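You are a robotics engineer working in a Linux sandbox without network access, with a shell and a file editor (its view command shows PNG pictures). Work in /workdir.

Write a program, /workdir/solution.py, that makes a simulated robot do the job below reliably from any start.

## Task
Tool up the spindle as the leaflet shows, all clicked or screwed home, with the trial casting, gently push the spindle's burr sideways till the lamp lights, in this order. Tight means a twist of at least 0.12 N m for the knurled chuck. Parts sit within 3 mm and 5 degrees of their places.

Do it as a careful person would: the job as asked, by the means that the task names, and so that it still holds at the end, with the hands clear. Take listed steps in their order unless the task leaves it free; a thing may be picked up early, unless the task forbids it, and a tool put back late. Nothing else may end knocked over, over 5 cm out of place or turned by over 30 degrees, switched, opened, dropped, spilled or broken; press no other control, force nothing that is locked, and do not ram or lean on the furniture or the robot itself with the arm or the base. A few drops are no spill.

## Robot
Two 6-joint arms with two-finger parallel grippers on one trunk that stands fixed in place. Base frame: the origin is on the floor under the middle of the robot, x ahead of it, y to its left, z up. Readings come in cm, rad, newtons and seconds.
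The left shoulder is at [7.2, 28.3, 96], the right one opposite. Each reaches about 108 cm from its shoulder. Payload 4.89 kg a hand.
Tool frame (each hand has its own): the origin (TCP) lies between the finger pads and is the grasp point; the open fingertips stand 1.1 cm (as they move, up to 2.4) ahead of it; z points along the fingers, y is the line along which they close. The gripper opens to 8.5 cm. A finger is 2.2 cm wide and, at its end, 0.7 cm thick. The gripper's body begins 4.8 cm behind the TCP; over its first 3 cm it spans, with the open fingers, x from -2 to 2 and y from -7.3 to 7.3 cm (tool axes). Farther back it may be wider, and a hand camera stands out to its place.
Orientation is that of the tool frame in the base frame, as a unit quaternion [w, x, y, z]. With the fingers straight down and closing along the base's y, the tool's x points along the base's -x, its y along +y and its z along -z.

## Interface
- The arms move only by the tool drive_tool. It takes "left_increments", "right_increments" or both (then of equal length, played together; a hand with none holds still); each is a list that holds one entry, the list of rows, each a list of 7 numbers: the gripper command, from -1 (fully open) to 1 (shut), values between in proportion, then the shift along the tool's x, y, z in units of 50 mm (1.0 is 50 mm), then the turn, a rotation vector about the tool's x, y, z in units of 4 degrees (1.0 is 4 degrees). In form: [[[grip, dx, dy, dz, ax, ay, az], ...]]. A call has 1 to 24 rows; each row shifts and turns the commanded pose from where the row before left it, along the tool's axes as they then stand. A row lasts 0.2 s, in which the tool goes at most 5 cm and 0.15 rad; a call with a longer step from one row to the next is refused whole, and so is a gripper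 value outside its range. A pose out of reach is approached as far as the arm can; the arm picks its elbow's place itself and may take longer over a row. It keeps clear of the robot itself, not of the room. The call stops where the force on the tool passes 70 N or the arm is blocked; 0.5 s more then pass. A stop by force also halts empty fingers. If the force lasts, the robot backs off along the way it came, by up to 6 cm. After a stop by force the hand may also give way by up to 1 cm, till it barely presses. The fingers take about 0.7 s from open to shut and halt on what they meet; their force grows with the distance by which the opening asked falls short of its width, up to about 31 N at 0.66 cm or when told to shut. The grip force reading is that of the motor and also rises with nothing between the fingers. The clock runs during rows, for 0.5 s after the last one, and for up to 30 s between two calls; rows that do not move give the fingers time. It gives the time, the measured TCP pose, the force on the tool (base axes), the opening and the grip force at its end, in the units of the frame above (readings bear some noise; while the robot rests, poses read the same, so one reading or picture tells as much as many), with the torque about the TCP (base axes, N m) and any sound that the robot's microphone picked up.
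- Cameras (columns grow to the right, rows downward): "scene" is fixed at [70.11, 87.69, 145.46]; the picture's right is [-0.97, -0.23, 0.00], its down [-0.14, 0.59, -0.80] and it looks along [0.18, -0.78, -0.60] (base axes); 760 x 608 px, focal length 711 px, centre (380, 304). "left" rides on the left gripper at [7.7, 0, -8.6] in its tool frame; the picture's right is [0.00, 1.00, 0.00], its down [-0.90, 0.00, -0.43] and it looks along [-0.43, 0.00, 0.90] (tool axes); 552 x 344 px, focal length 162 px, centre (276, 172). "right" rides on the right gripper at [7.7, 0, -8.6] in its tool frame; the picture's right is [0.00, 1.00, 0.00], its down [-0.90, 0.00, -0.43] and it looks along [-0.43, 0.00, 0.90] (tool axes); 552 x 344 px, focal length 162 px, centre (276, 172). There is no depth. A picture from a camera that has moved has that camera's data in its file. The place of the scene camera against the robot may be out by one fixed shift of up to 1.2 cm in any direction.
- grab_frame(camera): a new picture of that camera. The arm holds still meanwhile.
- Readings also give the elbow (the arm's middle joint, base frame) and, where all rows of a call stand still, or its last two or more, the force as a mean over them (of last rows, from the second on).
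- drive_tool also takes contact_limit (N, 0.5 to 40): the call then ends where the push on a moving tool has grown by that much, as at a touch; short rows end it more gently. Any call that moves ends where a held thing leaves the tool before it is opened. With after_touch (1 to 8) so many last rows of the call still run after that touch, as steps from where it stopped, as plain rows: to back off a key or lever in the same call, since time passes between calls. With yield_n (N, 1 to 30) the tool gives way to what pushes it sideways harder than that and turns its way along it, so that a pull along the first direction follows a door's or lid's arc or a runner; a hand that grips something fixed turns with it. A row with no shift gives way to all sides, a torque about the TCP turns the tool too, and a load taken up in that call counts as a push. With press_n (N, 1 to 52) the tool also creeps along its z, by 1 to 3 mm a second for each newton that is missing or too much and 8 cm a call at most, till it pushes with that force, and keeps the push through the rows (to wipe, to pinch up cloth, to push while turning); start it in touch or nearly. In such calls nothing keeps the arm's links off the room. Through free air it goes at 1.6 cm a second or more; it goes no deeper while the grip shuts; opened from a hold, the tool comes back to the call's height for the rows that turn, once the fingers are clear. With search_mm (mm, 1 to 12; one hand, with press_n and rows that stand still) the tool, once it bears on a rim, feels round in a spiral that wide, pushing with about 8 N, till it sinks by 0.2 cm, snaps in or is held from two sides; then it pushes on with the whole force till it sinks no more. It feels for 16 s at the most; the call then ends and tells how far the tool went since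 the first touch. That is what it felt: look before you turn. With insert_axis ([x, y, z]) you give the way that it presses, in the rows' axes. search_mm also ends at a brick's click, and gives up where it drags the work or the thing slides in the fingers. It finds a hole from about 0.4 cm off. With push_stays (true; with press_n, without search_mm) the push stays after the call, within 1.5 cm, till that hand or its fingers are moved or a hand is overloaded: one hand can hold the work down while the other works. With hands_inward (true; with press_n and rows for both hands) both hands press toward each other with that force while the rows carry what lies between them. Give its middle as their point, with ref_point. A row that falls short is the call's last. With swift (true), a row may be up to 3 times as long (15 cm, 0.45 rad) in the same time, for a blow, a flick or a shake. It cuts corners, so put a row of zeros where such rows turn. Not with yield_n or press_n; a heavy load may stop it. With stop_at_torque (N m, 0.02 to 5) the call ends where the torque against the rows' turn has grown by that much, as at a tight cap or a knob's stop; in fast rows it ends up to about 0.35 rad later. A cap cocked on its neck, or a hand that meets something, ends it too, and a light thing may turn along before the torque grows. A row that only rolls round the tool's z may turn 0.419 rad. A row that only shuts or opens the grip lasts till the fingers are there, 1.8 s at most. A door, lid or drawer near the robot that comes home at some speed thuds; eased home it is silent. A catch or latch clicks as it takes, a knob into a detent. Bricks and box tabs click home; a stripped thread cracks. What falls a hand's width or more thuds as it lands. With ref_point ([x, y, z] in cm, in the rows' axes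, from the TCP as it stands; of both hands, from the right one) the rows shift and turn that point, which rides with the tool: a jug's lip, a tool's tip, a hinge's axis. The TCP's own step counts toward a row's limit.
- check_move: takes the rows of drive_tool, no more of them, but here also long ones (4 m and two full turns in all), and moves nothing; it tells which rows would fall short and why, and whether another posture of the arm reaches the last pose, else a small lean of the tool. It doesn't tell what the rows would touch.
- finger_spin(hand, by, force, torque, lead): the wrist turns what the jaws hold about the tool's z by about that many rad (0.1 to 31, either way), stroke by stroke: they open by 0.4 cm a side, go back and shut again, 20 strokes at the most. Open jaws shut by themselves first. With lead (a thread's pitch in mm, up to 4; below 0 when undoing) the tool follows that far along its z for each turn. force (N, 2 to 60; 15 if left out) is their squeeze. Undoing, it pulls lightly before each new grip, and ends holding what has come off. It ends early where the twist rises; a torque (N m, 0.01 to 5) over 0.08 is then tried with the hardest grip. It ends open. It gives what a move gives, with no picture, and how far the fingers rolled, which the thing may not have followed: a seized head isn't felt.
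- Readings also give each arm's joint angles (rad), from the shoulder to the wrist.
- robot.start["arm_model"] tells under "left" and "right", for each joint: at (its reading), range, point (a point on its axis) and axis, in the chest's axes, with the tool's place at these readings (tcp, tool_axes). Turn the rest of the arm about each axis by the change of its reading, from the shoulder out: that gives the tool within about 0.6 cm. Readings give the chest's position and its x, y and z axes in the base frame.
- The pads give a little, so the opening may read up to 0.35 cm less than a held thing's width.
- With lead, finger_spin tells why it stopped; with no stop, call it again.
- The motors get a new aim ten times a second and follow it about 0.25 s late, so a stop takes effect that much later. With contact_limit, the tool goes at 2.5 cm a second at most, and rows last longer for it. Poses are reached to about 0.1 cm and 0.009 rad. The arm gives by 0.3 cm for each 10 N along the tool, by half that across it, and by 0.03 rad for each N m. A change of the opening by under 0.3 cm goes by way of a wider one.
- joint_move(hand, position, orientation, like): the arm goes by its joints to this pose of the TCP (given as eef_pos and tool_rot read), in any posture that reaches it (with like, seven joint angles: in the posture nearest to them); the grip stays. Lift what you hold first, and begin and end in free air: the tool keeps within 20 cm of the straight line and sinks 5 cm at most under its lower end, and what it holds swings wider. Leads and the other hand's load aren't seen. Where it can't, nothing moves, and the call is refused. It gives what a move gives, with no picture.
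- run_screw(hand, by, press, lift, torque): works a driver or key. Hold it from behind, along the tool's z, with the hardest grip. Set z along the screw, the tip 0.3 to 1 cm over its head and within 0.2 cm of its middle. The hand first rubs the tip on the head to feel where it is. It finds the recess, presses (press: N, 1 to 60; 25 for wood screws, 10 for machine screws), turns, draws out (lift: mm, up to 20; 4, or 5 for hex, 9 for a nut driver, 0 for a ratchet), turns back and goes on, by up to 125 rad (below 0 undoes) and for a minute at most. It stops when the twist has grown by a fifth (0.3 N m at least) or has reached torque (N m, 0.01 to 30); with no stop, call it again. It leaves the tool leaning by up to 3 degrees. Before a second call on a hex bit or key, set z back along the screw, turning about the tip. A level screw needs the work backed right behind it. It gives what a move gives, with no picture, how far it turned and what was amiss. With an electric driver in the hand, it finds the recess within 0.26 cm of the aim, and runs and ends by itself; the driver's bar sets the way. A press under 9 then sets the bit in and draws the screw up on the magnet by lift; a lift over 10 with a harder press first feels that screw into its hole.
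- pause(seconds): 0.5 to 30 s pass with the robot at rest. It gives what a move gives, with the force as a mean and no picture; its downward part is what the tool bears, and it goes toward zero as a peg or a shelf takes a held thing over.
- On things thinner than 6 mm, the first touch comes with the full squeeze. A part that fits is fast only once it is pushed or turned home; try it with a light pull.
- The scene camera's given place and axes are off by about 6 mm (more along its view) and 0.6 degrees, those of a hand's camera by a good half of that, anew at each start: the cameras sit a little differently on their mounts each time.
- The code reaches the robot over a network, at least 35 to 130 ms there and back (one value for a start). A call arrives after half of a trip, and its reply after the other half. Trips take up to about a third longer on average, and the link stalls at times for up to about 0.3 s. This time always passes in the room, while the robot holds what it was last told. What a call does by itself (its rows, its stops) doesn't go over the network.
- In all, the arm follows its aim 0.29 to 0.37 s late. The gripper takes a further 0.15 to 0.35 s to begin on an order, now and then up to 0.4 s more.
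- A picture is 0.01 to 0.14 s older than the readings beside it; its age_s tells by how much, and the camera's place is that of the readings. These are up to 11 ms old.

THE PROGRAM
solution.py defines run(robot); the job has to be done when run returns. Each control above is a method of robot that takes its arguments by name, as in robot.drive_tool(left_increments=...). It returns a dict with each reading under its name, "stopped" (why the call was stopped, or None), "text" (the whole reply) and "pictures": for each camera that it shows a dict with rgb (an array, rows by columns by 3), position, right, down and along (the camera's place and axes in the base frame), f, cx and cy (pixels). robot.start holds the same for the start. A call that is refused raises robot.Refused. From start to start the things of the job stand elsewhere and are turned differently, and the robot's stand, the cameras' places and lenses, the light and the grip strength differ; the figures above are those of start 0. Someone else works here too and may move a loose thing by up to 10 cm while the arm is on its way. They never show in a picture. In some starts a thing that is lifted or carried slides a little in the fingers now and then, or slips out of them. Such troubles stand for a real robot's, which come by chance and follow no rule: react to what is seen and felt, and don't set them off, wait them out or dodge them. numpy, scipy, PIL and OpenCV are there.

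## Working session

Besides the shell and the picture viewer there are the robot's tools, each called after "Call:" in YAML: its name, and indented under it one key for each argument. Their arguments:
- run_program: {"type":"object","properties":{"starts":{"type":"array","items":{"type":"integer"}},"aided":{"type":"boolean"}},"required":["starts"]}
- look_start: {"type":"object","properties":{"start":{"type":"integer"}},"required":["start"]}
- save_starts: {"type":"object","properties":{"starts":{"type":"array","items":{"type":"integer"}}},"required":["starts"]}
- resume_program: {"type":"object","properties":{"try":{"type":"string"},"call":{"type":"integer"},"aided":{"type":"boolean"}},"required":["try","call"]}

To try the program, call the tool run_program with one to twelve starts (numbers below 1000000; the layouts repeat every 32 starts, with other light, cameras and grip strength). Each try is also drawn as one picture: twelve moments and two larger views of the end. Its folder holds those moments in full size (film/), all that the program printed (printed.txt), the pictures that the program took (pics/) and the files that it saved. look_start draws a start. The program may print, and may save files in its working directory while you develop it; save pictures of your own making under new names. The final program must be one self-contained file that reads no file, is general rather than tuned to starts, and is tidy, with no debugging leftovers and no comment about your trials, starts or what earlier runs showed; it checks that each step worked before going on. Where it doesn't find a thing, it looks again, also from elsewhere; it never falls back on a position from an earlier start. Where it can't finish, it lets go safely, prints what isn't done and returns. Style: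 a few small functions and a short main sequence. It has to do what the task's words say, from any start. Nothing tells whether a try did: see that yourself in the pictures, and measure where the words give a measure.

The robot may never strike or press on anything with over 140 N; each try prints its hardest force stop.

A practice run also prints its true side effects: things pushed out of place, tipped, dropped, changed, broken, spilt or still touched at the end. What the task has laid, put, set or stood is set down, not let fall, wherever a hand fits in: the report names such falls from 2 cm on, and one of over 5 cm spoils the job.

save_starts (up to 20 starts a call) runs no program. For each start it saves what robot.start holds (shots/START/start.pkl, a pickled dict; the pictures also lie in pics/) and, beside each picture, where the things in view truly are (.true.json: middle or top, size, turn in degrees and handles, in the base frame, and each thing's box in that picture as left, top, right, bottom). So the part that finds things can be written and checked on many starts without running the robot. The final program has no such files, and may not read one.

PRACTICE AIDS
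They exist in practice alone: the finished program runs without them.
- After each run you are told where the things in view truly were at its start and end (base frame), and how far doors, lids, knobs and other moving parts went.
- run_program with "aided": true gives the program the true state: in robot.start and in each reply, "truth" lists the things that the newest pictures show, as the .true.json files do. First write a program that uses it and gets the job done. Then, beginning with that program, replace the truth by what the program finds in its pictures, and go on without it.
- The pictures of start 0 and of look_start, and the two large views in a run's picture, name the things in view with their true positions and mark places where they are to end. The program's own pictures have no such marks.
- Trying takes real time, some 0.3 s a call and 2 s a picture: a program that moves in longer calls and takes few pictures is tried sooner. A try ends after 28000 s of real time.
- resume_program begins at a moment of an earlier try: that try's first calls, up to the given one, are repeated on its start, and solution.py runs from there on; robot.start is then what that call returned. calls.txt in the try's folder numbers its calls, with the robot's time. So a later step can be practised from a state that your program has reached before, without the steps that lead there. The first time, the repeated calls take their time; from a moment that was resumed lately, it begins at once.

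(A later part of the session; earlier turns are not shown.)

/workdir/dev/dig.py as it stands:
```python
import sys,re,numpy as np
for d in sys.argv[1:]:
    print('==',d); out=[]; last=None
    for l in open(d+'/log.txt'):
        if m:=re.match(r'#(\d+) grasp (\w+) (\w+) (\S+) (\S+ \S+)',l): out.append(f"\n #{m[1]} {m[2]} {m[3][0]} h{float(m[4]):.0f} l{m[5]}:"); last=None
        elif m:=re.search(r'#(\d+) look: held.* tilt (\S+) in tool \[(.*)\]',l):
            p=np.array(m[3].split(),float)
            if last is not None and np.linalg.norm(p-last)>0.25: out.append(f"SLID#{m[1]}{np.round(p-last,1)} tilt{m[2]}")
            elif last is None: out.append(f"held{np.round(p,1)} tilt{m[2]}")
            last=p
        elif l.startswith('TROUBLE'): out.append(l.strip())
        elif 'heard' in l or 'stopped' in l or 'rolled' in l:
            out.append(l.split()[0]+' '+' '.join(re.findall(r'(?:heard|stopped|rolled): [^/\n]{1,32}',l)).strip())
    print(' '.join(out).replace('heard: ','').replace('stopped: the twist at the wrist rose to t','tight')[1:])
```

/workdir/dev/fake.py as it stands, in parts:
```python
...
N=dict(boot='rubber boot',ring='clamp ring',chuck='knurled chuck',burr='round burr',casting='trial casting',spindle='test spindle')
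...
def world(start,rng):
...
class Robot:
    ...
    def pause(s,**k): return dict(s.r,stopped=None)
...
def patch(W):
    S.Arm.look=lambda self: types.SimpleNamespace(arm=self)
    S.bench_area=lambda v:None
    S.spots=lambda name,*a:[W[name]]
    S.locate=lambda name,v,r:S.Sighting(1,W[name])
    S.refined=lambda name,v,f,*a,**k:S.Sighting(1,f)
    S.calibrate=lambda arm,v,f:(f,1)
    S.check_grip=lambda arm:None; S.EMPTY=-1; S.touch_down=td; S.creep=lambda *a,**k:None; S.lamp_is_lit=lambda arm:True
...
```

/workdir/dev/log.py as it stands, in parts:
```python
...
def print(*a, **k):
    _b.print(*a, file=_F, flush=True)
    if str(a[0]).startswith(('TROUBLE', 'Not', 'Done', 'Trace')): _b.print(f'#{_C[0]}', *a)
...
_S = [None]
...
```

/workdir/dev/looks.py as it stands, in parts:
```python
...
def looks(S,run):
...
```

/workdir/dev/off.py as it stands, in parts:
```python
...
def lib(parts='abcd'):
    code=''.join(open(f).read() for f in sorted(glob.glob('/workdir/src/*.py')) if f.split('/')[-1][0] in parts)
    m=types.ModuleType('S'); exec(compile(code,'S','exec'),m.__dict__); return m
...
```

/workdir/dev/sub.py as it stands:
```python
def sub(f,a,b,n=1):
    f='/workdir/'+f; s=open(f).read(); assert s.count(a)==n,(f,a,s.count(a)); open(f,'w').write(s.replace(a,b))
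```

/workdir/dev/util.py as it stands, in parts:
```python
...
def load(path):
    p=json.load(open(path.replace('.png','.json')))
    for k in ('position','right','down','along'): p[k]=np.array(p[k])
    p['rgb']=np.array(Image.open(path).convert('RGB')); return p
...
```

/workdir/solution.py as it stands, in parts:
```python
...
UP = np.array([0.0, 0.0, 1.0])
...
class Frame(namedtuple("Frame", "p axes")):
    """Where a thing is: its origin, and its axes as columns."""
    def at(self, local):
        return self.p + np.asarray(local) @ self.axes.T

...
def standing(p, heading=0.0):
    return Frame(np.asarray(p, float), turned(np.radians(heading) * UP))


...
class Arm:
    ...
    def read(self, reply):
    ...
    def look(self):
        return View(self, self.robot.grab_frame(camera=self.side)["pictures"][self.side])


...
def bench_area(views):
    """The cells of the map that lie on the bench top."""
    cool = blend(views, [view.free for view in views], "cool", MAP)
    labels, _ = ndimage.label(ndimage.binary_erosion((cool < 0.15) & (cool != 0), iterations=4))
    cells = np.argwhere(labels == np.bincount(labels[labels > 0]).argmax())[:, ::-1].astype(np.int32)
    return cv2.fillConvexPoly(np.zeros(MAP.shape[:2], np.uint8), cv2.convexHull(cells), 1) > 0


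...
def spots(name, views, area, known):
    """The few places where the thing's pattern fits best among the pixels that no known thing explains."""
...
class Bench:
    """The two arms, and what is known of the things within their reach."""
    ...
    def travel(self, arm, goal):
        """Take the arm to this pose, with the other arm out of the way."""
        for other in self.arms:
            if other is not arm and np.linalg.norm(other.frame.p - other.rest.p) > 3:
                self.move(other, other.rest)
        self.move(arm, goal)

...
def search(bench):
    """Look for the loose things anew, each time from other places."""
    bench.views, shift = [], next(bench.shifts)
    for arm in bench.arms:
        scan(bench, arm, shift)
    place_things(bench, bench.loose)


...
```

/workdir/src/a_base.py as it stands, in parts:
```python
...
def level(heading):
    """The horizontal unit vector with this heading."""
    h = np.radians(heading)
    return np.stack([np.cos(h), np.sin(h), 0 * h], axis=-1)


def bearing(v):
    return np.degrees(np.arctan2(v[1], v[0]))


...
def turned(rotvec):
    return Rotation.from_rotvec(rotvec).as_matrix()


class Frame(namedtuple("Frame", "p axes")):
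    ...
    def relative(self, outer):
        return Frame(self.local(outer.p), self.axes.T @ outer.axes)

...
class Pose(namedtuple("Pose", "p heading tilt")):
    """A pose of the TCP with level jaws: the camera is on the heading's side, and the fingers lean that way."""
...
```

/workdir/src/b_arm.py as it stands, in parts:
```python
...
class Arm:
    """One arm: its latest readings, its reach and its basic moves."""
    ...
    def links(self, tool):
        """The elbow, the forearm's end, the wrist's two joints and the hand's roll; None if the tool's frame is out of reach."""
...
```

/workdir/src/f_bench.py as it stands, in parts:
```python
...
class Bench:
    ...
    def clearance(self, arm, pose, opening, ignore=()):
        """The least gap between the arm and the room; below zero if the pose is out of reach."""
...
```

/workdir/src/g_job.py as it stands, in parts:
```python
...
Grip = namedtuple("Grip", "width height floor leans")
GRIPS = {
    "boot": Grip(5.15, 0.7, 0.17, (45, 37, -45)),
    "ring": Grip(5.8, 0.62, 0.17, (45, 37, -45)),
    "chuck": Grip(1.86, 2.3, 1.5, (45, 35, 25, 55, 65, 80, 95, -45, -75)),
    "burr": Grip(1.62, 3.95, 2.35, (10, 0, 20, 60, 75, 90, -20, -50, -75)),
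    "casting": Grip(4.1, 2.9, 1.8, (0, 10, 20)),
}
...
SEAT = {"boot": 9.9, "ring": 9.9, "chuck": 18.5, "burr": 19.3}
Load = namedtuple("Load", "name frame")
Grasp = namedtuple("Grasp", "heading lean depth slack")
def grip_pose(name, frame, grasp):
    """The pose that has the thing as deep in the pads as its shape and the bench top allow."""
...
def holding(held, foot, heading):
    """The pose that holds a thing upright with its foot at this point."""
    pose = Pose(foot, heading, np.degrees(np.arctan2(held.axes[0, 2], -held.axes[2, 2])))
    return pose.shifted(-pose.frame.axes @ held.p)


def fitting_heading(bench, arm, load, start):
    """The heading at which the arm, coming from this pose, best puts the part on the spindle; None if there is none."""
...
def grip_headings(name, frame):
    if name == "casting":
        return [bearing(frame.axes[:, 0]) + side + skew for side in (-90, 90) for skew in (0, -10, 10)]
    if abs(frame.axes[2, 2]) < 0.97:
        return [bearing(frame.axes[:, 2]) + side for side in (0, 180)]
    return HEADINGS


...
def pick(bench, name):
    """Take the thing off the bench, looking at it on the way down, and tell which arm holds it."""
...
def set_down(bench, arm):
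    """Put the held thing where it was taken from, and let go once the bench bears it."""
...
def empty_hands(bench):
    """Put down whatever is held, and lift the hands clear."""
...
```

View /workdir/runs/028_start21/film.png

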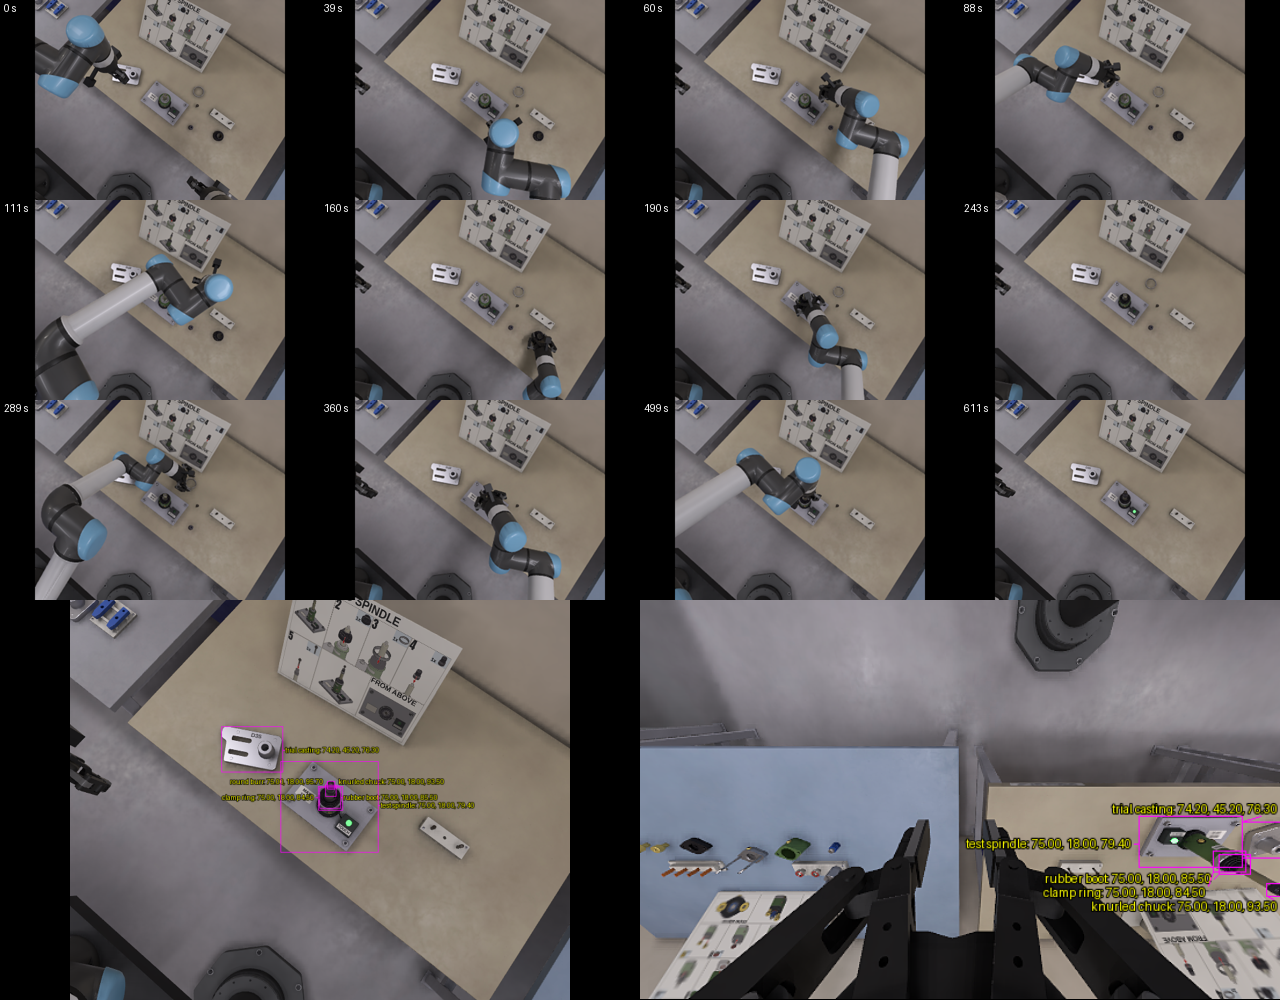

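```bash
cd /workdir && cat > dev/mk.py <<'E'
"mk.py RUN CALL SCRIPT: solution.py = src + log + bench state rebuilt from the run + script (defines go(bench))"
from looks import *
import base64,zlib
def state(run,call):
    S=lib('abcdefg'); L=looks(S,run)
    arms={s:[l for l in L if l['side']==s and l['call']<=call][-1] for s in('left','right')}
    V=[l['view']() for l in L[:4]]; area=S.bench_area(V); known={}
    for n in('spindle','casting','leaflet'): known[n]=S.spots(n,V,area,known)[0]
    known['spindle']=sp=S.Frame(*arms['left']['spindle']); known['block']=S.standing(sp.p+[11.5,-29,0],90)
    T={}
    for l in L:
        if l['call']<=call: T.update(l['truth'])
    loose=[]
    for n in('boot','ring','chuck','burr','casting'):
        t=T[N[n]]; on=np.linalg.norm(np.array(t['centre'][:2])-sp.p[:2])<1
        known[n]=S.standing(sp.at(S.SEAT[n]*S.UP)) if on else S.standing([*t['centre'][:2],74],t['yaw'])
        if not on: loose.append(n)
    ls=lambda f:[np.asarray(x).tolist() for x in f]
    return dict(area=np.packbits(area).tobytes(),shape=area.shape,things={n:ls(f) for n,f in known.items()},loose=loose,
        arms={s:dict(mount=l['mount'].tolist(),colour=l['colour'].tolist(),spindle=ls(l['spindle'])) for s,l in arms.items()})
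if __name__=='__main__':
    run,call,script=sys.argv[1],int(sys.argv[2]),sys.argv[3]
    st=state('/workdir/runs/'+run,call); s0=pickle.load(open('/workdir/shots/0/start.pkl','rb'))
    st['model']={s:{'point':np.asarray(s0['arm_model'][s]['point']).tolist()} for s in('left','right')}
    code=''.join(open(f).read() for f in sorted(glob.glob('/workdir/src/*.py')))+open('/workdir/dev/log.py').read()
    code+=f"\nimport base64,zlib\n_ST=_pk.loads(zlib.decompress(base64.b64decode({base64.b64encode(zlib.compress(pickle.dumps(st)))!r})))\n"+'''
def _run(robot):
    robot.start.setdefault('arm_model',_ST['model']); b=Bench(robot); F=lambda f:Frame(np.array(f[0]),np.array(f[1]))
    b.area=np.unpackbits(np.frombuffer(_ST['area'],np.uint8))[:np.prod(_ST['shape'])].reshape(_ST['shape'])>0
    b.things={n:F(f) for n,f in _ST['things'].items()}; b.loose=_ST['loose']
    for a in b.arms:
        q=_ST['arms'][a.side]; a.mount,a.bench_colour,a.spindle=np.array(q['mount']),np.array(q['colour']),F(q['spindle'])
    _S[0]=b.things['spindle'].p; go(b)
'''+open('/workdir/dev/'+script).read()
    open('/workdir/solution.py','w').write(code); print(st['loose'],{n:np.round(f[0],1) for n,f in st['things'].items()})
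E
cd dev && python - <<'E'
from sub import sub
sub('src/g_job.py',' + side + skew for side in (-90, 90) for skew in (0, -10, 10)]',' + side for side in (-90, 90)]')
sub('src/g_job.py','"casting": Grip(4.1, 2.9, 1.8, (0, 10, 20))','"casting": Grip(4.1, 2.9, 1.8, (0, 10, 20, -10, -20, 30))')
E
cat > x1.py <<'E'
def go(b):
    for lean in (35,45,25,35,45,25):
        GRIPS['chuck']=GRIPS['chuck']._replace(leans=(lean,))
        try:
            arm=pick(b,'chuck'); h=fitting_heading(b,arm,arm.load,arm.pose)
            b.travel(arm,holding(arm.load.frame,arm.spindle.at(22*UP),h)); arm.look()
            set_down(b,arm)
        except Trouble as t:
            print('TROUBLE',t); empty_hands(b); search(b)
E
python mk.py 028_start15 114 x1.py; (timeout 500 python fake.py $(seq 0 2 31) > f0.txt 2>&1 & timeout 500 python fake.py $(seq 1 2 31) > f1.txt 2>&1; wait; cat f0.txt f1.txt | grep casting | sort -n | sed -E "s/^([0-9]+) .*'casting/\1/" | tr '\n' ';')
```

```text
['chuck', 'burr', 'casting'] {'spindle': array([75., -2., 74.]), 'casting': array([74.5, 32. , 74. ]), 'leaflet': array([108.2,  30.5,  74. ]), 'block': array([ 86.5, -31. ,  74. ]), 'boot': array([75. , -2. , 83.9]), 'ring': array([75. , -2. , 83.9]), 'chuck': array([86.5, -5.7, 74. ]), 'burr': array([99.9, -9.2, 74. ])}
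0 l263/0/2'] ok;1 l269/0/2'] ok;2 l-86/0/2'] ok;3 l-64/0/2'] ok;4 l-26/0/2'] ok;5 l40/0/2'] ok;6 l-63/0/2'] ok;7 l-178/0/2'] ok;8 l77/0/2'] ok;9 l-71/0/2'] ok;10 l77/0/2'] ok;11 l27/0/2'] ok;12 l-36/0/2'] ok;13 l55/0/2'] ok;14 l76/0/2'] ok;15 l74/0/2'] ok;16 l182/0/2'] ok;17 l-28/0/2'] ok;18 l184/0/2'] ok;19 l64/0/2'] ok;20 l-23/0/2'] ok;21 l27/0/2'] ok;22 l38/0/2'] ok;23 l-39/0/2'] ok;24 l-44/20/2'] ok;25 l-27/0/2'] ok;26 l64/0/2'] ok;27 l53/0/2'] ok;28 l-23/0/2'] ok;29 l63/0/2'] ok;30 l31/0/2'] ok;31 l72/0/2'] ok;
```

Call:
resume_program:
  try: "028_start15"
  call: 114
  aided: true

```text
start 15: the program ran to its end; ended at 450 s after 145 calls; force stops 0; side effects: none; picture: runs/029_start15/film.png
truly, at the start (base frame, cm): rubber boot middle [79.0, -21.6, 75.6], turned -101.0 degrees; clamp ring middle [72.2, -35.4, 74.5], turned -140.0 degrees; knurled chuck middle [86.5, -5.7, 75.6], turned 98.0 degrees; round burr middle [99.9, -9.2, 76.4], turned -106.0 degrees; trial casting middle [74.5, 32.0, 76.3], turned -16.0 degrees; test spindle middle [75.0, -2.0, 79.4], turned -90.0 degrees; test spindle nose middle [75.0, -2.0, 88.5], turned to 0.0 degrees (shut -4.0, open 4.0); barrel burr middle [86.5, -35.0, 76.8], turned -90.0 degrees; test spindle gimbal middle [75.0, -2.0, 84.6], turned to 0.0 degrees (shut -4.0, open 4.0); tapered burr middle [86.5, -27.0, 76.9], turned -90.0 degrees
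truly, at the end (base frame, cm): rubber boot middle [75.0, -2.0, 85.5], turned -71.0 degrees; clamp ring middle [75.0, -2.0, 84.5], turned -100.0 degrees; knurled chuck middle [86.4, -5.5, 75.6], turned 96.0 degrees; round burr middle [99.9, -9.2, 76.4], turned -106.0 degrees; trial casting middle [74.5, 32.0, 76.3], turned -16.0 degrees; test spindle middle [75.0, -2.0, 79.4], turned -90.0 degrees; test spindle nose middle [75.0, -2.0, 88.5], turned to 0.0 degrees (shut -4.0, open 4.0); tapered burr middle [86.5, -27.0, 76.9], turned -90.0 degrees; leaflet middle [108.4, 30.6, 87.3], turned -104.0 degrees
truly, parts that move: test spindle nose turns from -4 (shut) to 4 (open) degrees: 0 at the start, 0 to 0 on the way, 0 at the end; test spindle gimbal turns from -4 (shut) to 4 (open) degrees: 0 at the start, 0 to 0 on the way, 0 at the end
```

```bash
cd /workdir; python dev/dig.py runs/029_start15; grep -E "held" runs/029_start15/log.txt | cut -c1-120; cd dev; python mk.py 028_start24 152 x1.py
```

```text
== runs/029_start15
 #0 chuck r h50 l35 2: held[-1.   0.   2.2] tilt0 
 #25 chuck r h50 l45 2: held[-1.  -0.   2.2] tilt1 
 #49 chuck r h50 l25 2: held[-0.9 -0.   2.3] tilt1 
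 #73 chuck r h60 l35 2: held[-1.   0.   2.3] tilt0 
 #97 chuck r h50 l45 2: held[-1.2 -0.   2.1] tilt0 
 #121 chuck r h60 l25 2: held[-0.9  0.   2.2] tilt0
  #12 look: held chuck true-spindle [11.6 -3.8  6.6] tilt 0 in tool [-1.02  0.03  2.21]
  #15 look: held chuck true-spindle [ 0.1  0.  23.5] tilt 0 in tool [-1.03  0.05  2.28]
  #18 look: held chuck true-spindle [11.6 -3.7  9.6] tilt 0 in tool [-1.04  0.06  2.23]
  #36 look: held chuck true-spindle [11.5 -3.8  6.6] tilt 1 in tool [-1.03 -0.    2.24]
  #39 look: held chuck true-spindle [-0.1 -0.1 23.6] tilt 1 in tool [-1.18 -0.    2.25]
  #42 look: held chuck true-spindle [11.5 -4.   9.5] tilt 0 in tool [-1.17  0.05  2.3 ]
  #60 look: held chuck true-spindle [11.4 -3.6  6.6] tilt 1 in tool [-0.9  -0.03  2.27]
  #63 look: held chuck true-spindle [-0.1  0.1 23.6] tilt 0 in tool [-0.92 -0.04  2.27]
  #66 look: held chuck true-spindle [11.3 -3.5  9.4] tilt 0 in tool [-1.01 -0.    2.31]
  #84 look: held chuck true-spindle [11.5 -3.8  6.6] tilt 0 in tool [-0.96  0.01  2.29]
  #87 look: held chuck true-spindle [ 0.   0.1 23.6] tilt 0 in tool [-1.01 -0.03  2.28]
  #90 look: held chuck true-spindle [11.3 -3.8  9.5] tilt 0 in tool [-1.03 -0.05  2.27]
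  #108 look: held chuck true-spindle [11.3 -3.8  6.6] tilt 0 in tool [-1.19 -0.01  2.13]
  #111 look: held chuck true-spindle [ 0.   0.1 23.7] tilt 0 in tool [-1.17 -0.03  2.25]
  #114 look: held chuck true-spindle [11.4 -3.7  9.5] tilt 0 in tool [-1.24 -0.02  2.23]
  #132 look: held chuck true-spindle [11.4 -3.7  6.6] tilt 0 in tool [-0.88  0.01  2.25]
  #135 look: held chuck true-spindle [ 0.1  0.1 23.6] tilt 0 in tool [-0.85  0.03  2.3 ]
  #138 look: held chuck true-spindle [11.4 -3.8  9.6] tilt 0 in tool [-0.89  0.05  2.28]
['chuck', 'burr', 'casting'] {'spindle': array([75. ,  8.1, 74. ]), 'casting': array([95. ,  4.4, 74. ]), 'leaflet': array([109. ,  39.5,  74. ]), 'block': array([ 86.5, -20.9,  74. ]), 'boot': array([75. ,  8.1, 83.9]), 'ring': array([75. ,  8.1, 83.9]), 'chuck': array([91.1, -8.7, 74. ]), 'burr': array([ 76.9, -25.9,  74. ])}
```

Call:
resume_program:
  try: "028_start24"
  call: 152
  aided: true

```text
start 24: the program ran to its end; ended at 646 s after 172 calls; force stops 0; side effects: none; picture: runs/030_start24/film.png
truly, at the start (base frame, cm): rubber boot middle [98.0, -18.7, 75.6], turned 20.0 degrees; clamp ring middle [73.2, -12.1, 74.5], turned -121.0 degrees; knurled chuck middle [91.1, -8.7, 75.6], turned 67.0 degrees; round burr middle [76.9, -25.9, 76.4], turned 29.0 degrees; trial casting middle [95.0, 4.4, 76.3], turned 46.0 degrees; test spindle middle [75.0, 8.0, 79.4], turned -90.0 degrees; test spindle nose middle [75.0, 8.0, 88.5], turned to 0.0 degrees (shut -4.0, open 4.0); test spindle gimbal middle [75.0, 8.0, 84.6], turned to 0.0 degrees (shut -4.0, open 4.0); barrel burr middle [86.5, -25.0, 76.8], turned -90.0 degrees
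truly, at the end (base frame, cm): rubber boot middle [75.0, 8.0, 85.5], turned 28.0 degrees; clamp ring middle [75.0, 8.0, 84.5], turned -115.0 degrees; knurled chuck middle [82.3, -7.5, 75.2], turned 82.0 degrees; round burr middle [76.9, -25.9, 76.4], turned 29.0 degrees; trial casting middle [95.0, 4.4, 76.3], turned 46.0 degrees; test spindle middle [75.0, 8.0, 79.4], turned -90.0 degrees; test spindle nose middle [75.0, 8.0, 88.5], turned to -0.0 degrees (shut -4.0, open 4.0); tapered burr middle [86.5, -17.0, 76.9], turned -90.0 degrees; barrel burr middle [86.5, -25.0, 76.8], turned -90.0 degrees
truly, parts that move: test spindle nose turns from -4 (shut) to 4 (open) degrees: 0 at the start, 0 to 0 on the way, -0 at the end; test spindle gimbal turns from -4 (shut) to 4 (open) degrees: 0 at the start, 0 to 0 on the way, 0 at the end
#12 TROUBLE the chuck has left the hand
#37 TROUBLE no hand can take the chuck
#65 TROUBLE no hand can take the chuck
#92 TROUBLE no hand can take the chuck
#118 TROUBLE no hand can take the chuck
#145 TROUBLE no hand can take the chuck
```

```bash
cd /workdir; python dev/dig.py runs/030_start24; grep -E "held" runs/030_start24/log.txt | cut -c1-120
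```

```text
== runs/030_start24
 #0 chuck r h50 l35 2: held[-5.8 -3.9  4.7] tilt150 #12  TROUBLE the chuck has left the hand TROUBLE no hand can take the chuck TROUBLE no hand can take the chuck TROUBLE no hand can take the chuck TROUBLE no hand can take the chuck TROUBLE no hand can take the chuck
  #11 look: held chuck true-spindle [ 11.3 -16.3   2. ] tilt 150 in tool [-5.76 -3.92  4.67]
  #12 t322.8 r drive13  p[90.69 -9.31 83.08] h50 t35 F[-0.1 -0.1 -0.6] w0.0 foot [ 16.1  -16.88   5.05] stopped in row 2
```

```bash
cd /workdir && grep "locate chuck" runs/030_start24/log.txt; cat > dev/t17.py <<'E'
from fake import *
np.set_printoptions(precision=2,suppress=True,linewidth=200)
W=world(24,np.random.default_rng(2)); patch(W); rob=Robot(24,W); b=S.Bench(rob); b.things=dict(W)
for n in('boot','ring'): b.things[n]=S.standing(W['spindle'].at(9.9*S.UP))
for a in b.arms: a.spindle=W['spindle']
import re
l=[l for l in open('/workdir/runs/030_start24/log.txt') if 'locate chuck' in l][0]; p,ax=[np.array(x.split(),float) for x in re.findall(r'\[(.*?)\]',l)]
f=S.Frame(p,S.turned(np.arccos(ax[2])*S.level(S.bearing(ax)+90)))
for a in b.arms:
  for h in S.grip_headings('chuck',f):
    for lean in (45,55,65,80,95,110,-45,-60,-75,-90):
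        p=S.grip_pose('chuck',f,S.Grasp(h,lean,2,1.8)); t=p.frame
        if abs(p.tilt)<70: print(a.side,round(h),lean,round(p.tilt),a.links(t) is not None and round(a.links(t)[-1]),round(b.clearance(a,p,3.66,['chuck']),2),S.fitting_heading(b,a,S.Load('chuck',t.relative(f)),p))
a=b.arms[0]
for tilt in (45,55,65,75,85,95,105,-45,-60,-75,-90):
    print(tilt,[ (h,round(b.clearance(a,S.Pose(W['spindle'].at(21*S.UP),h,tilt),4,['spindle','boot','ring']),1)) for h in range(-180,180,20) if b.clearance(a,S.Pose(W['spindle'].at(21*S.UP),h,tilt),4,['spindle','boot','ring'])>-1])
E
cd dev; python t17.py
```

```text
locate chuck 0.66 [80.68 -7.1  75.34] [ 0.97 -0.21 -0.13]
locate chuck 0.68 [80.71 -7.11 75.3 ] [ 0.97 -0.2  -0.13]
locate chuck 0.65 [80.72 -7.13 75.34] [ 0.97 -0.2  -0.15]
locate chuck 0.61 [80.89 -7.12 75.32] [ 0.97 -0.21 -0.16]
locate chuck 0.66 [80.7  -7.13 75.33] [ 0.97 -0.19 -0.15]
locate chuck 0.62 [80.83 -7.15 75.23] [ 0.97 -0.2  -0.14]
right -12 45 -52 False -1.0 -10
right -12 55 -42 False -1.0 -10
right -12 65 -32 False -1.0 -10
right -12 80 -17 -156 1.99 None
right -12 95 -2 -153 1.72 None
right -12 110 13 -152 1.38 None
right 168 -45 52 False -1.0 170
right 168 -60 37 False -1.0 170
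right 168 -75 22 False -1.0 170
right 168 -90 7 26 1.85 170
left -12 45 -52 False -1.0 10
left -12 55 -42 False -1.0 10
left -12 65 -32 False -1.0 20
left -12 80 -17 False -1.0 None
left -12 95 -2 False -1.0 None
left -12 110 13 167 -1.88 None
left 168 -45 52 False -1.0 170
left 168 -60 37 False -1.0 170
left 168 -75 22 False -1.0 170
left 168 -90 7 False -1.0 170
45 [(-60, np.float64(20.1)), (-40, np.float64(20.5)), (-20, np.float64(20.6)), (0, np.float64(20.2)), (60, np.float64(19.8)), (80, np.float64(20.0)), (100, np.float64(20.4)), (120, np.float64(20.8))]
55 [(-60, np.float64(20.1)), (-40, np.float64(20.5)), (-20, np.float64(20.6)), (0, np.float64(20.2)), (60, np.float64(19.1)), (80, np.float64(19.4)), (100, np.float64(20.7)), (120, np.float64(20.6))]
65 [(-40, np.float64(20.6)), (-20, np.float64(16.9)), (0, np.float64(15.5)), (60, np.float64(15.1)), (80, np.float64(14.9)), (120, np.float64(19.9))]
75 [(-20, np.float64(11.5)), (60, np.float64(10.7)), (80, np.float64(9.4))]
85 []
95 []
105 []
-45 [(-180, np.float64(20.0)), (-160, np.float64(19.9)), (-140, np.float64(19.8)), (-120, np.float64(19.8)), (-100, np.float64(20.0)), (-80, np.float64(19.8)), (-60, np.float64(18.8)), (120, np.float64(20.0)), (140, np.float64(20.0)), (160, np.float64(20.0))]
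-60 [(-180, np.float64(16.7)), (-160, np.float64(16.7)), (-140, np.float64(16.7)), (-120, np.float64(16.7)), (-100, np.float64(16.7)), (-80, np.float64(16.7)), (-60, np.float64(15.7)), (120, np.float64(16.7)), (140, np.float64(16.7)), (160, np.float64(16.7))]
-75 [(-180, np.float64(10.8)), (-160, np.float64(10.6)), (-140, np.float64(10.6)), (-120, np.float64(10.7)), (-100, np.float64(9.4)), (160, np.float64(11.5))]
-90 [(-180, np.float64(4.0)), (-160, np.float64(4.0)), (-140, np.float64(4.0)), (-120, np.float64(4.0)), (160, np.float64(4.0))]
```

```bash
cd /workdir && python - <<'E'
import pickle
s=pickle.load(open('shots/0/start.pkl','rb'))
for k in('right','left'): print(k,s['arm_model'][k]['range'],s['arm_model'][k]['at'])
E
cat > dev/t18.py <<'E'
from fake import *
W=world(24,np.random.default_rng(2)); patch(W); rob=Robot(24,W); b=S.Bench(rob); b.things={}
for name,leans in(('chuck',(45,35,25,55,65,-25)),('ring',(45,37,55,25))):
  for y in (-50,-35,-20,-5,10,25,40):
    out=[]
    for a in b.arms:
        best=(0,)
        for lean in leans:
            for h in range(-180,180,10):
                for x in np.arange(120,best[0] if best[0] else 90,-1.0):
                    if b.clearance(a,S.grip_pose(name,S.standing([x,y,74]),S.Grasp(h,lean,2,1.8)),4)>0.1: best=(x,h,lean); break
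        out.append(best)
    print(name,y,[tuple(map(float,o)) for o in out])
E
cd dev; python t18.py
```

```text
right [[-2.96706, 2.96706], [-1.65806, 1.95477], [0.0, 0.0], [0.03491, 2.86234], [-1.15192, 4.76475], [-2.96706, 2.96706], [-3.05433, 3.05433]] [0.16738, 0.00192, 0.0, 1.68285, 1.68546, 1.5701, 0.16773]
left [[-2.96706, 2.96706], [-1.65806, 1.95477], [0.0, 0.0], [0.03491, 2.86234], [-1.15192, 4.76475], [-2.96706, 2.96706], [-3.05433, 3.05433]] [-0.08587, 0.15603, 0.0, 1.42279, 1.57882, 1.57045, -0.0857]
chuck -50 [(113.0, 10.0, 55.0), (0.0,)]
chuck -35 [(113.0, 20.0, 55.0), (0.0,)]
chuck -20 [(110.0, 20.0, 45.0), (93.0, -50.0, 55.0)]
chuck -5 [(107.0, 30.0, 55.0), (102.0, -40.0, 55.0)]
chuck 10 [(100.0, 40.0, 55.0), (108.0, -30.0, 55.0)]
chuck 25 [(0.0,), (112.0, -20.0, 55.0)]
chuck 40 [(0.0,), (113.0, -20.0, 55.0)]
ring -50 [(112.0, 10.0, 55.0), (0.0,)]
ring -35 [(112.0, 20.0, 55.0), (0.0,)]
ring -20 [(110.0, 30.0, 55.0), (92.0, -50.0, 55.0)]
ring -5 [(106.0, 30.0, 55.0), (101.0, -50.0, 55.0)]
ring 10 [(99.0, 40.0, 55.0), (108.0, -30.0, 55.0)]
ring 25 [(0.0,), (111.0, -20.0, 55.0)]
ring 40 [(0.0,), (112.0, -10.0, 45.0)]
```

```bash
cd /workdir/dev && cat > x2.py <<'E'
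def go(b):
    j=Arm.jaws
    def jaws(self,o):
        j(self,o)
        if o==0 and self.opening>0.5:
            w=self.opening; j(self,w-0.2); r=self.robot.pause(seconds=0.5); _b.print('light',w,'->',r[self.side+'_grip_width'],r[self.side+'_grasp_force'])
    Arm.jaws=jaws
    def where(a):
        a.robot.pause(seconds=1.5); r=a.robot.grab_frame(camera='scene'); t={t['name']:t for t in r['truth']}.get('knurled chuck')
        _b.print(t and (t['centre'],t['tilt']),r['right_grip_width'],r['right_grasp_force']); return t
    a=b.arms[0]
    for i in range(3):
        try:
            arm=pick(b,'chuck'); t=where(a)
            if t['centre'][2]<77: break
            h=fitting_heading(b,arm,arm.load,arm.pose)
            b.travel(arm,holding(arm.load.frame,arm.spindle.at(22*UP),h)); arm.look(); where(a)
            set_down(b,arm)
        except Trouble as t:
            print('TROUBLE',t); where(a); break
E
python mk.py 028_start24 152 x2.py >/dev/null
```

```text
(no output)
```

Call:
resume_program:
  try: "028_start24"
  call: 152
  aided: true

```text
start 24: the program ran to its end; ended at 328 s after 15 calls; force stops 0; side effects: ts chuck is still touched; picture: runs/031_start24/film.png
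truly, at the start (base frame, cm): rubber boot middle [98.0, -18.7, 75.6], turned 20.0 degrees; clamp ring middle [73.2, -12.1, 74.5], turned -121.0 degrees; knurled chuck middle [91.1, -8.7, 75.6], turned 67.0 degrees; round burr middle [76.9, -25.9, 76.4], turned 29.0 degrees; trial casting middle [95.0, 4.4, 76.3], turned 46.0 degrees; test spindle middle [75.0, 8.0, 79.4], turned -90.0 degrees; test spindle nose middle [75.0, 8.0, 88.5], turned to 0.0 degrees (shut -4.0, open 4.0); test spindle gimbal middle [75.0, 8.0, 84.6], turned to 0.0 degrees (shut -4.0, open 4.0); barrel burr middle [86.5, -25.0, 76.8], turned -90.0 degrees
truly, at the end (base frame, cm): rubber boot middle [75.0, 8.0, 85.5], turned 28.0 degrees; clamp ring middle [75.0, 8.0, 84.5], turned -115.0 degrees; knurled chuck middle [91.0, -8.8, 80.6], turned 67.0 degrees; round burr middle [76.9, -25.9, 76.4], turned 29.0 degrees; trial casting middle [95.0, 4.4, 76.3], turned 46.0 degrees; test spindle middle [75.0, 8.0, 79.4], turned -90.0 degrees; tapered burr middle [86.5, -17.0, 76.9], turned -90.0 degrees; test spindle nose middle [75.0, 8.0, 88.5], turned to -0.0 degrees (shut -4.0, open 4.0)
truly, parts that move: test spindle nose turns from -4 (shut) to 4 (open) degrees: 0 at the start, 0 to 0 on the way, -0 at the end; test spindle gimbal turns from -4 (shut) to 4 (open) degrees: 0 at the start, 0 to 0 on the way, 0 at the end
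light 1.85 -> 1.85 7.0
#12 Traceback (most recent call last):
  File "solution.py", line 1015, in run
    try: _run(robot)
         ~~~~^^^^^^^
  File "solution.py", line 1028, in _run
    _S[0]=b.things['spindle'].p; go(b)
                                 ~~^^^
  File "solution.py", line 1042, in go
    arm=pick(b,'chuck'); t=where(a)
                           ~~~~~^^^
  File "solution.py", line 1038, in where
    _b.print(t and (t['centre'],t['tilt']),r['right_grip_width'],r['right_grasp_force']); return t
                                           ~^^^^^^^^^^^^^^^^^^^^
KeyError: 'right_grip_width'
```

```bash
cd /workdir; grep -vE "fit|conta" runs/031_start24/log.txt | cut -c1-230 | head -30
```

```text
#0 grasp chuck right 50 45 2
  #11 t325.2 r drive3  p[90.4  -9.49 82.91] h50 t45 F[ 0.2 -0.1 -1.4] w1.85 foot [ 16.09 -16.82   4.91] 
  #12 look: held chuck true-spindle [ 16.  -16.8   6.6] tilt 0 in tool [-0.98  0.02  2.28]
Traceback (most recent call last):
  File "solution.py", line 1015, in run
    try: _run(robot)
         ~~~~^^^^^^^
  File "solution.py", line 1028, in _run
    _S[0]=b.things['spindle'].p; go(b)
                                 ~~^^^
  File "solution.py", line 1042, in go
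    arm=pick(b,'chuck'); t=where(a)
                           ~~~~~^^^
  File "solution.py", line 1038, in where
    _b.print(t and (t['centre'],t['tilt']),r['right_grip_width'],r['right_grasp_force']); return t
                                           ~^^^^^^^^^^^^^^^^^^^^
KeyError: 'right_grip_width'
```

```bash
cd /workdir/dev && sed -i "s/a.robot.pause(seconds=1.5); r=a.robot.grab_frame(camera='scene'); t={t\['name'\]:t for t in r\['truth'\]}/r=a.robot.pause(seconds=1.5); q=a.robot.grab_frame(camera='scene'); t={t['name']:t for t in q['truth']}/; s/if t\['centre'\]\[2\]<77: break/if t and t['centre'][2]<77: break/; s/range(3)/range(4)/" x2.py && python mk.py 028_start24 152 x2.py >/dev/null
```

```text
(no output)
```

Call:
resume_program:
  try: "028_start24"
  call: 152
  aided: true

```text
start 24: the program ran to its end; ended at 489 s after 120 calls; force stops 0; side effects: none; picture: runs/032_start24/film.png
truly, at the start (base frame, cm): rubber boot middle [98.0, -18.7, 75.6], turned 20.0 degrees; clamp ring middle [73.2, -12.1, 74.5], turned -121.0 degrees; knurled chuck middle [91.1, -8.7, 75.6], turned 67.0 degrees; round burr middle [76.9, -25.9, 76.4], turned 29.0 degrees; trial casting middle [95.0, 4.4, 76.3], turned 46.0 degrees; test spindle middle [75.0, 8.0, 79.4], turned -90.0 degrees; test spindle nose middle [75.0, 8.0, 88.5], turned to 0.0 degrees (shut -4.0, open 4.0); test spindle gimbal middle [75.0, 8.0, 84.6], turned to 0.0 degrees (shut -4.0, open 4.0); barrel burr middle [86.5, -25.0, 76.8], turned -90.0 degrees
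truly, at the end (base frame, cm): rubber boot middle [75.0, 8.0, 85.5], turned 28.0 degrees; clamp ring middle [75.0, 8.0, 84.5], turned -115.0 degrees; knurled chuck middle [91.3, -8.6, 75.6], turned 65.0 degrees; round burr middle [76.9, -25.9, 76.4], turned 29.0 degrees; trial casting middle [95.0, 4.4, 76.3], turned 46.0 degrees; test spindle middle [75.0, 8.0, 79.4], turned -90.0 degrees; tapered burr middle [86.5, -17.0, 76.9], turned -90.0 degrees; barrel burr middle [86.5, -25.0, 76.8], turned -90.0 degrees; test spindle nose middle [75.0, 8.0, 88.5], turned to -0.0 degrees (shut -4.0, open 4.0)
truly, parts that move: test spindle nose turns from -4 (shut) to 4 (open) degrees: 0 at the start, 0 to 0 on the way, -0 at the end; test spindle gimbal turns from -4 (shut) to 4 (open) degrees: 0 at the start, 0 to 0 on the way, 0 at the end
light 1.85 -> 1.85 6.6
([91.0, -8.7, 80.6], 0) 1.85 6.7
([75.0, 8.0, 97.7], 0) 1.85 7.1
light 1.85 -> 1.85 6.8
([91.0, -8.7, 80.6], 0) 1.85 6.8
([75.0, 8.0, 97.7], 0) 1.85 6.9
light 1.86 -> 1.86 6.7
([91.2, -8.5, 80.4], 0) 1.86 7.1
([75.1, 8.0, 97.4], 0) 1.86 7.5
light 1.85 -> 1.85 7.0
([91.3, -8.4, 80.6], 0) 1.85 7.0
([75.0, 7.8, 97.5], 0) 1.85 6.8
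```

```bash
cd /workdir; grep -E "held|TROU|stopp" runs/032_start24/log.txt | cut -c1-230 | head -30
```

```text
  #12 look: held chuck true-spindle [ 16.  -16.7   6.6] tilt 0 in tool [-0.98 -0.01  2.33]
  #15 look: held chuck true-spindle [ 0.   0.  23.7] tilt 0 in tool [-1.01  0.02  2.35]
  #18 look: held chuck true-spindle [ 16.1 -16.8   9.6] tilt 0 in tool [-1.   -0.02  2.38]
  #37 look: held chuck true-spindle [ 16.  -16.7   6.6] tilt 0 in tool [-0.95 -0.03  2.33]
  #40 look: held chuck true-spindle [ 0.   0.  23.6] tilt 0 in tool [-1.02  0.03  2.4 ]
  #43 look: held chuck true-spindle [ 16.  -16.7   9.5] tilt 0 in tool [-1.16  0.01  2.47]
  #62 look: held chuck true-spindle [ 16.2 -16.5   6.4] tilt 0 in tool [-1.15 -0.04  2.43]
  #65 look: held chuck true-spindle [ 0.1  0.  23.4] tilt 0 in tool [-1.12 -0.03  2.38]
  #68 look: held chuck true-spindle [ 16.4 -16.6   9.3] tilt 0 in tool [-1.11 -0.01  2.4 ]
  #87 look: held chuck true-spindle [ 16.3 -16.4   6.6] tilt 0 in tool [-0.95 -0.    2.39]
  #90 look: held chuck true-spindle [ 0.  -0.2 23.5] tilt 0 in tool [-0.99 -0.01  2.42]
  #93 look: held chuck true-spindle [ 16.5 -16.4   9.6] tilt 0 in tool [-1.03  0.01  2.43]
```

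```bash
cd /workdir/dev && sed "s/j(self,w-0.2)/j(self,0)/" x2.py > x3.py && python mk.py 028_start24 152 x3.py >/dev/null
```

```text
(no output)
```

Call:
resume_program:
  try: "028_start24"
  call: 152
  aided: true

```text
start 24: the program ran to its end; ended at 487 s after 120 calls; force stops 0; side effects: none; picture: runs/033_start24/film.png
truly, at the start (base frame, cm): rubber boot middle [98.0, -18.7, 75.6], turned 20.0 degrees; clamp ring middle [73.2, -12.1, 74.5], turned -121.0 degrees; knurled chuck middle [91.1, -8.7, 75.6], turned 67.0 degrees; round burr middle [76.9, -25.9, 76.4], turned 29.0 degrees; trial casting middle [95.0, 4.4, 76.3], turned 46.0 degrees; test spindle middle [75.0, 8.0, 79.4], turned -90.0 degrees; test spindle nose middle [75.0, 8.0, 88.5], turned to 0.0 degrees (shut -4.0, open 4.0); test spindle gimbal middle [75.0, 8.0, 84.6], turned to 0.0 degrees (shut -4.0, open 4.0); barrel burr middle [86.5, -25.0, 76.8], turned -90.0 degrees
truly, at the end (base frame, cm): rubber boot middle [75.0, 8.0, 85.5], turned 28.0 degrees; clamp ring middle [75.0, 8.0, 84.5], turned -115.0 degrees; knurled chuck middle [91.5, -8.7, 75.6], turned 65.0 degrees; round burr middle [76.9, -25.9, 76.4], turned 29.0 degrees; trial casting middle [95.0, 4.4, 76.3], turned 46.0 degrees; test spindle middle [75.0, 8.0, 79.4], turned -90.0 degrees; tapered burr middle [86.5, -17.0, 76.9], turned -90.0 degrees; barrel burr middle [86.5, -25.0, 76.8], turned -90.0 degrees; test spindle nose middle [75.0, 8.0, 88.5], turned to -0.0 degrees (shut -4.0, open 4.0)
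truly, parts that move: test spindle nose turns from -4 (shut) to 4 (open) degrees: 0 at the start, 0 to 0 on the way, -0 at the end; test spindle gimbal turns from -4 (shut) to 4 (open) degrees: 0 at the start, 0 to 0 on the way, 0 at the end
light 1.86 -> 1.86 29.4
([91.0, -8.7, 80.6], 0) 1.86 29.6
([74.9, 8.0, 97.7], 0) 1.86 30.2
light 1.84 -> 1.84 29.9
([91.0, -8.7, 80.5], 1) 1.84 29.9
([75.0, 8.0, 97.7], 0) 1.84 29.9
light 1.88 -> 1.88 30.0
([91.2, -8.6, 80.6], 0) 1.88 29.7
([75.0, 7.9, 97.4], 1) 1.88 29.7
light 1.85 -> 1.85 29.5
([91.4, -8.6, 80.6], 0) 1.85 30.0
([75.0, 7.8, 97.5], 0) 1.85 30.3
```

```bash
cd /workdir; grep -E "held|TROU|stopp" runs/033_start24/log.txt | cut -c1-230 | head -30
```

```text
  #12 look: held chuck true-spindle [ 16.  -16.7   6.6] tilt 0 in tool [-0.99 -0.    2.34]
  #15 look: held chuck true-spindle [-0.1  0.  23.7] tilt 0 in tool [-1.   -0.03  2.34]
  #18 look: held chuck true-spindle [ 16.2 -16.8   9.6] tilt 0 in tool [-0.96  0.04  2.41]
  #37 look: held chuck true-spindle [ 16.  -16.7   6.5] tilt 1 in tool [-1.   -0.01  2.34]
  #40 look: held chuck true-spindle [ 0.   0.  23.7] tilt 0 in tool [-1.    0.04  2.33]
  #43 look: held chuck true-spindle [ 16.  -16.8   9.6] tilt 0 in tool [-1.07  0.06  2.4 ]
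  #62 look: held chuck true-spindle [ 16.2 -16.6   6.6] tilt 0 in tool [-0.94  0.01  2.41]
  #65 look: held chuck true-spindle [ 0.  -0.1 23.4] tilt 1 in tool [-1.14 -0.02  2.42]
  #68 look: held chuck true-spindle [ 16.3 -16.9   9.4] tilt 1 in tool [-1.13  0.04  2.42]
  #87 look: held chuck true-spindle [ 16.4 -16.6   6.6] tilt 0 in tool [-0.99 -0.01  2.38]
  #90 look: held chuck true-spindle [ 0.  -0.2 23.6] tilt 0 in tool [-0.99  0.01  2.4 ]
  #93 look: held chuck true-spindle [ 16.5 -16.5   9.6] tilt 2 in tool [-1.19  0.03  2.5 ]
```

```bash
cd /workdir/dev && cat > x4.py <<'E'
def go(b):
    j=Arm.jaws
    Arm.jaws=lambda self,o: j(self,1.5 if o==0 else o)
    def where(a):
        r=a.robot.pause(seconds=1.5); q=a.robot.grab_frame(camera='scene'); t={t['name']:t for t in q['truth']}.get('knurled chuck')
        _b.print(t and (t['centre'],t['tilt']),r['right_grip_width'],r['right_grasp_force']); return t
    a=b.arms[0]
    try: arm=pick(b,'chuck')
    except Trouble as t: print('TROUBLE',t)
    where(a)
E
python mk.py 028_start24 152 x4.py >/dev/null
```

```text
(no output)
```

Call:
resume_program:
  try: "028_start24"
  call: 152
  aided: true

```text
start 24: the program ran to its end; ended at 325 s after 13 calls; force stops 0; side effects: ts chuck is still touched; picture: runs/034_start24/film.png
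truly, at the start (base frame, cm): rubber boot middle [98.0, -18.7, 75.6], turned 20.0 degrees; clamp ring middle [73.2, -12.1, 74.5], turned -121.0 degrees; knurled chuck middle [91.1, -8.7, 75.6], turned 67.0 degrees; round burr middle [76.9, -25.9, 76.4], turned 29.0 degrees; trial casting middle [95.0, 4.4, 76.3], turned 46.0 degrees; test spindle middle [75.0, 8.0, 79.4], turned -90.0 degrees; test spindle nose middle [75.0, 8.0, 88.5], turned to 0.0 degrees (shut -4.0, open 4.0); test spindle gimbal middle [75.0, 8.0, 84.6], turned to 0.0 degrees (shut -4.0, open 4.0); barrel burr middle [86.5, -25.0, 76.8], turned -90.0 degrees
truly, at the end (base frame, cm): rubber boot middle [75.0, 8.0, 85.5], turned 28.0 degrees; clamp ring middle [75.0, 8.0, 84.5], turned -115.0 degrees; knurled chuck middle [91.1, -8.7, 80.6], turned 66.0 degrees; round burr middle [76.9, -25.9, 76.4], turned 29.0 degrees; trial casting middle [95.0, 4.4, 76.3], turned 46.0 degrees; test spindle middle [75.0, 8.0, 79.4], turned -90.0 degrees; tapered burr middle [86.5, -17.0, 76.9], turned -90.0 degrees; test spindle nose middle [75.0, 8.0, 88.5], turned to -0.0 degrees (shut -4.0, open 4.0)
truly, parts that move: test spindle nose turns from -4 (shut) to 4 (open) degrees: 0 at the start, 0 to 0 on the way, -0 at the end; test spindle gimbal turns from -4 (shut) to 4 (open) degrees: 0 at the start, 0 to 0 on the way, 0 at the end
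([91.1, -8.7, 80.6], 0) 1.85 14.4
```

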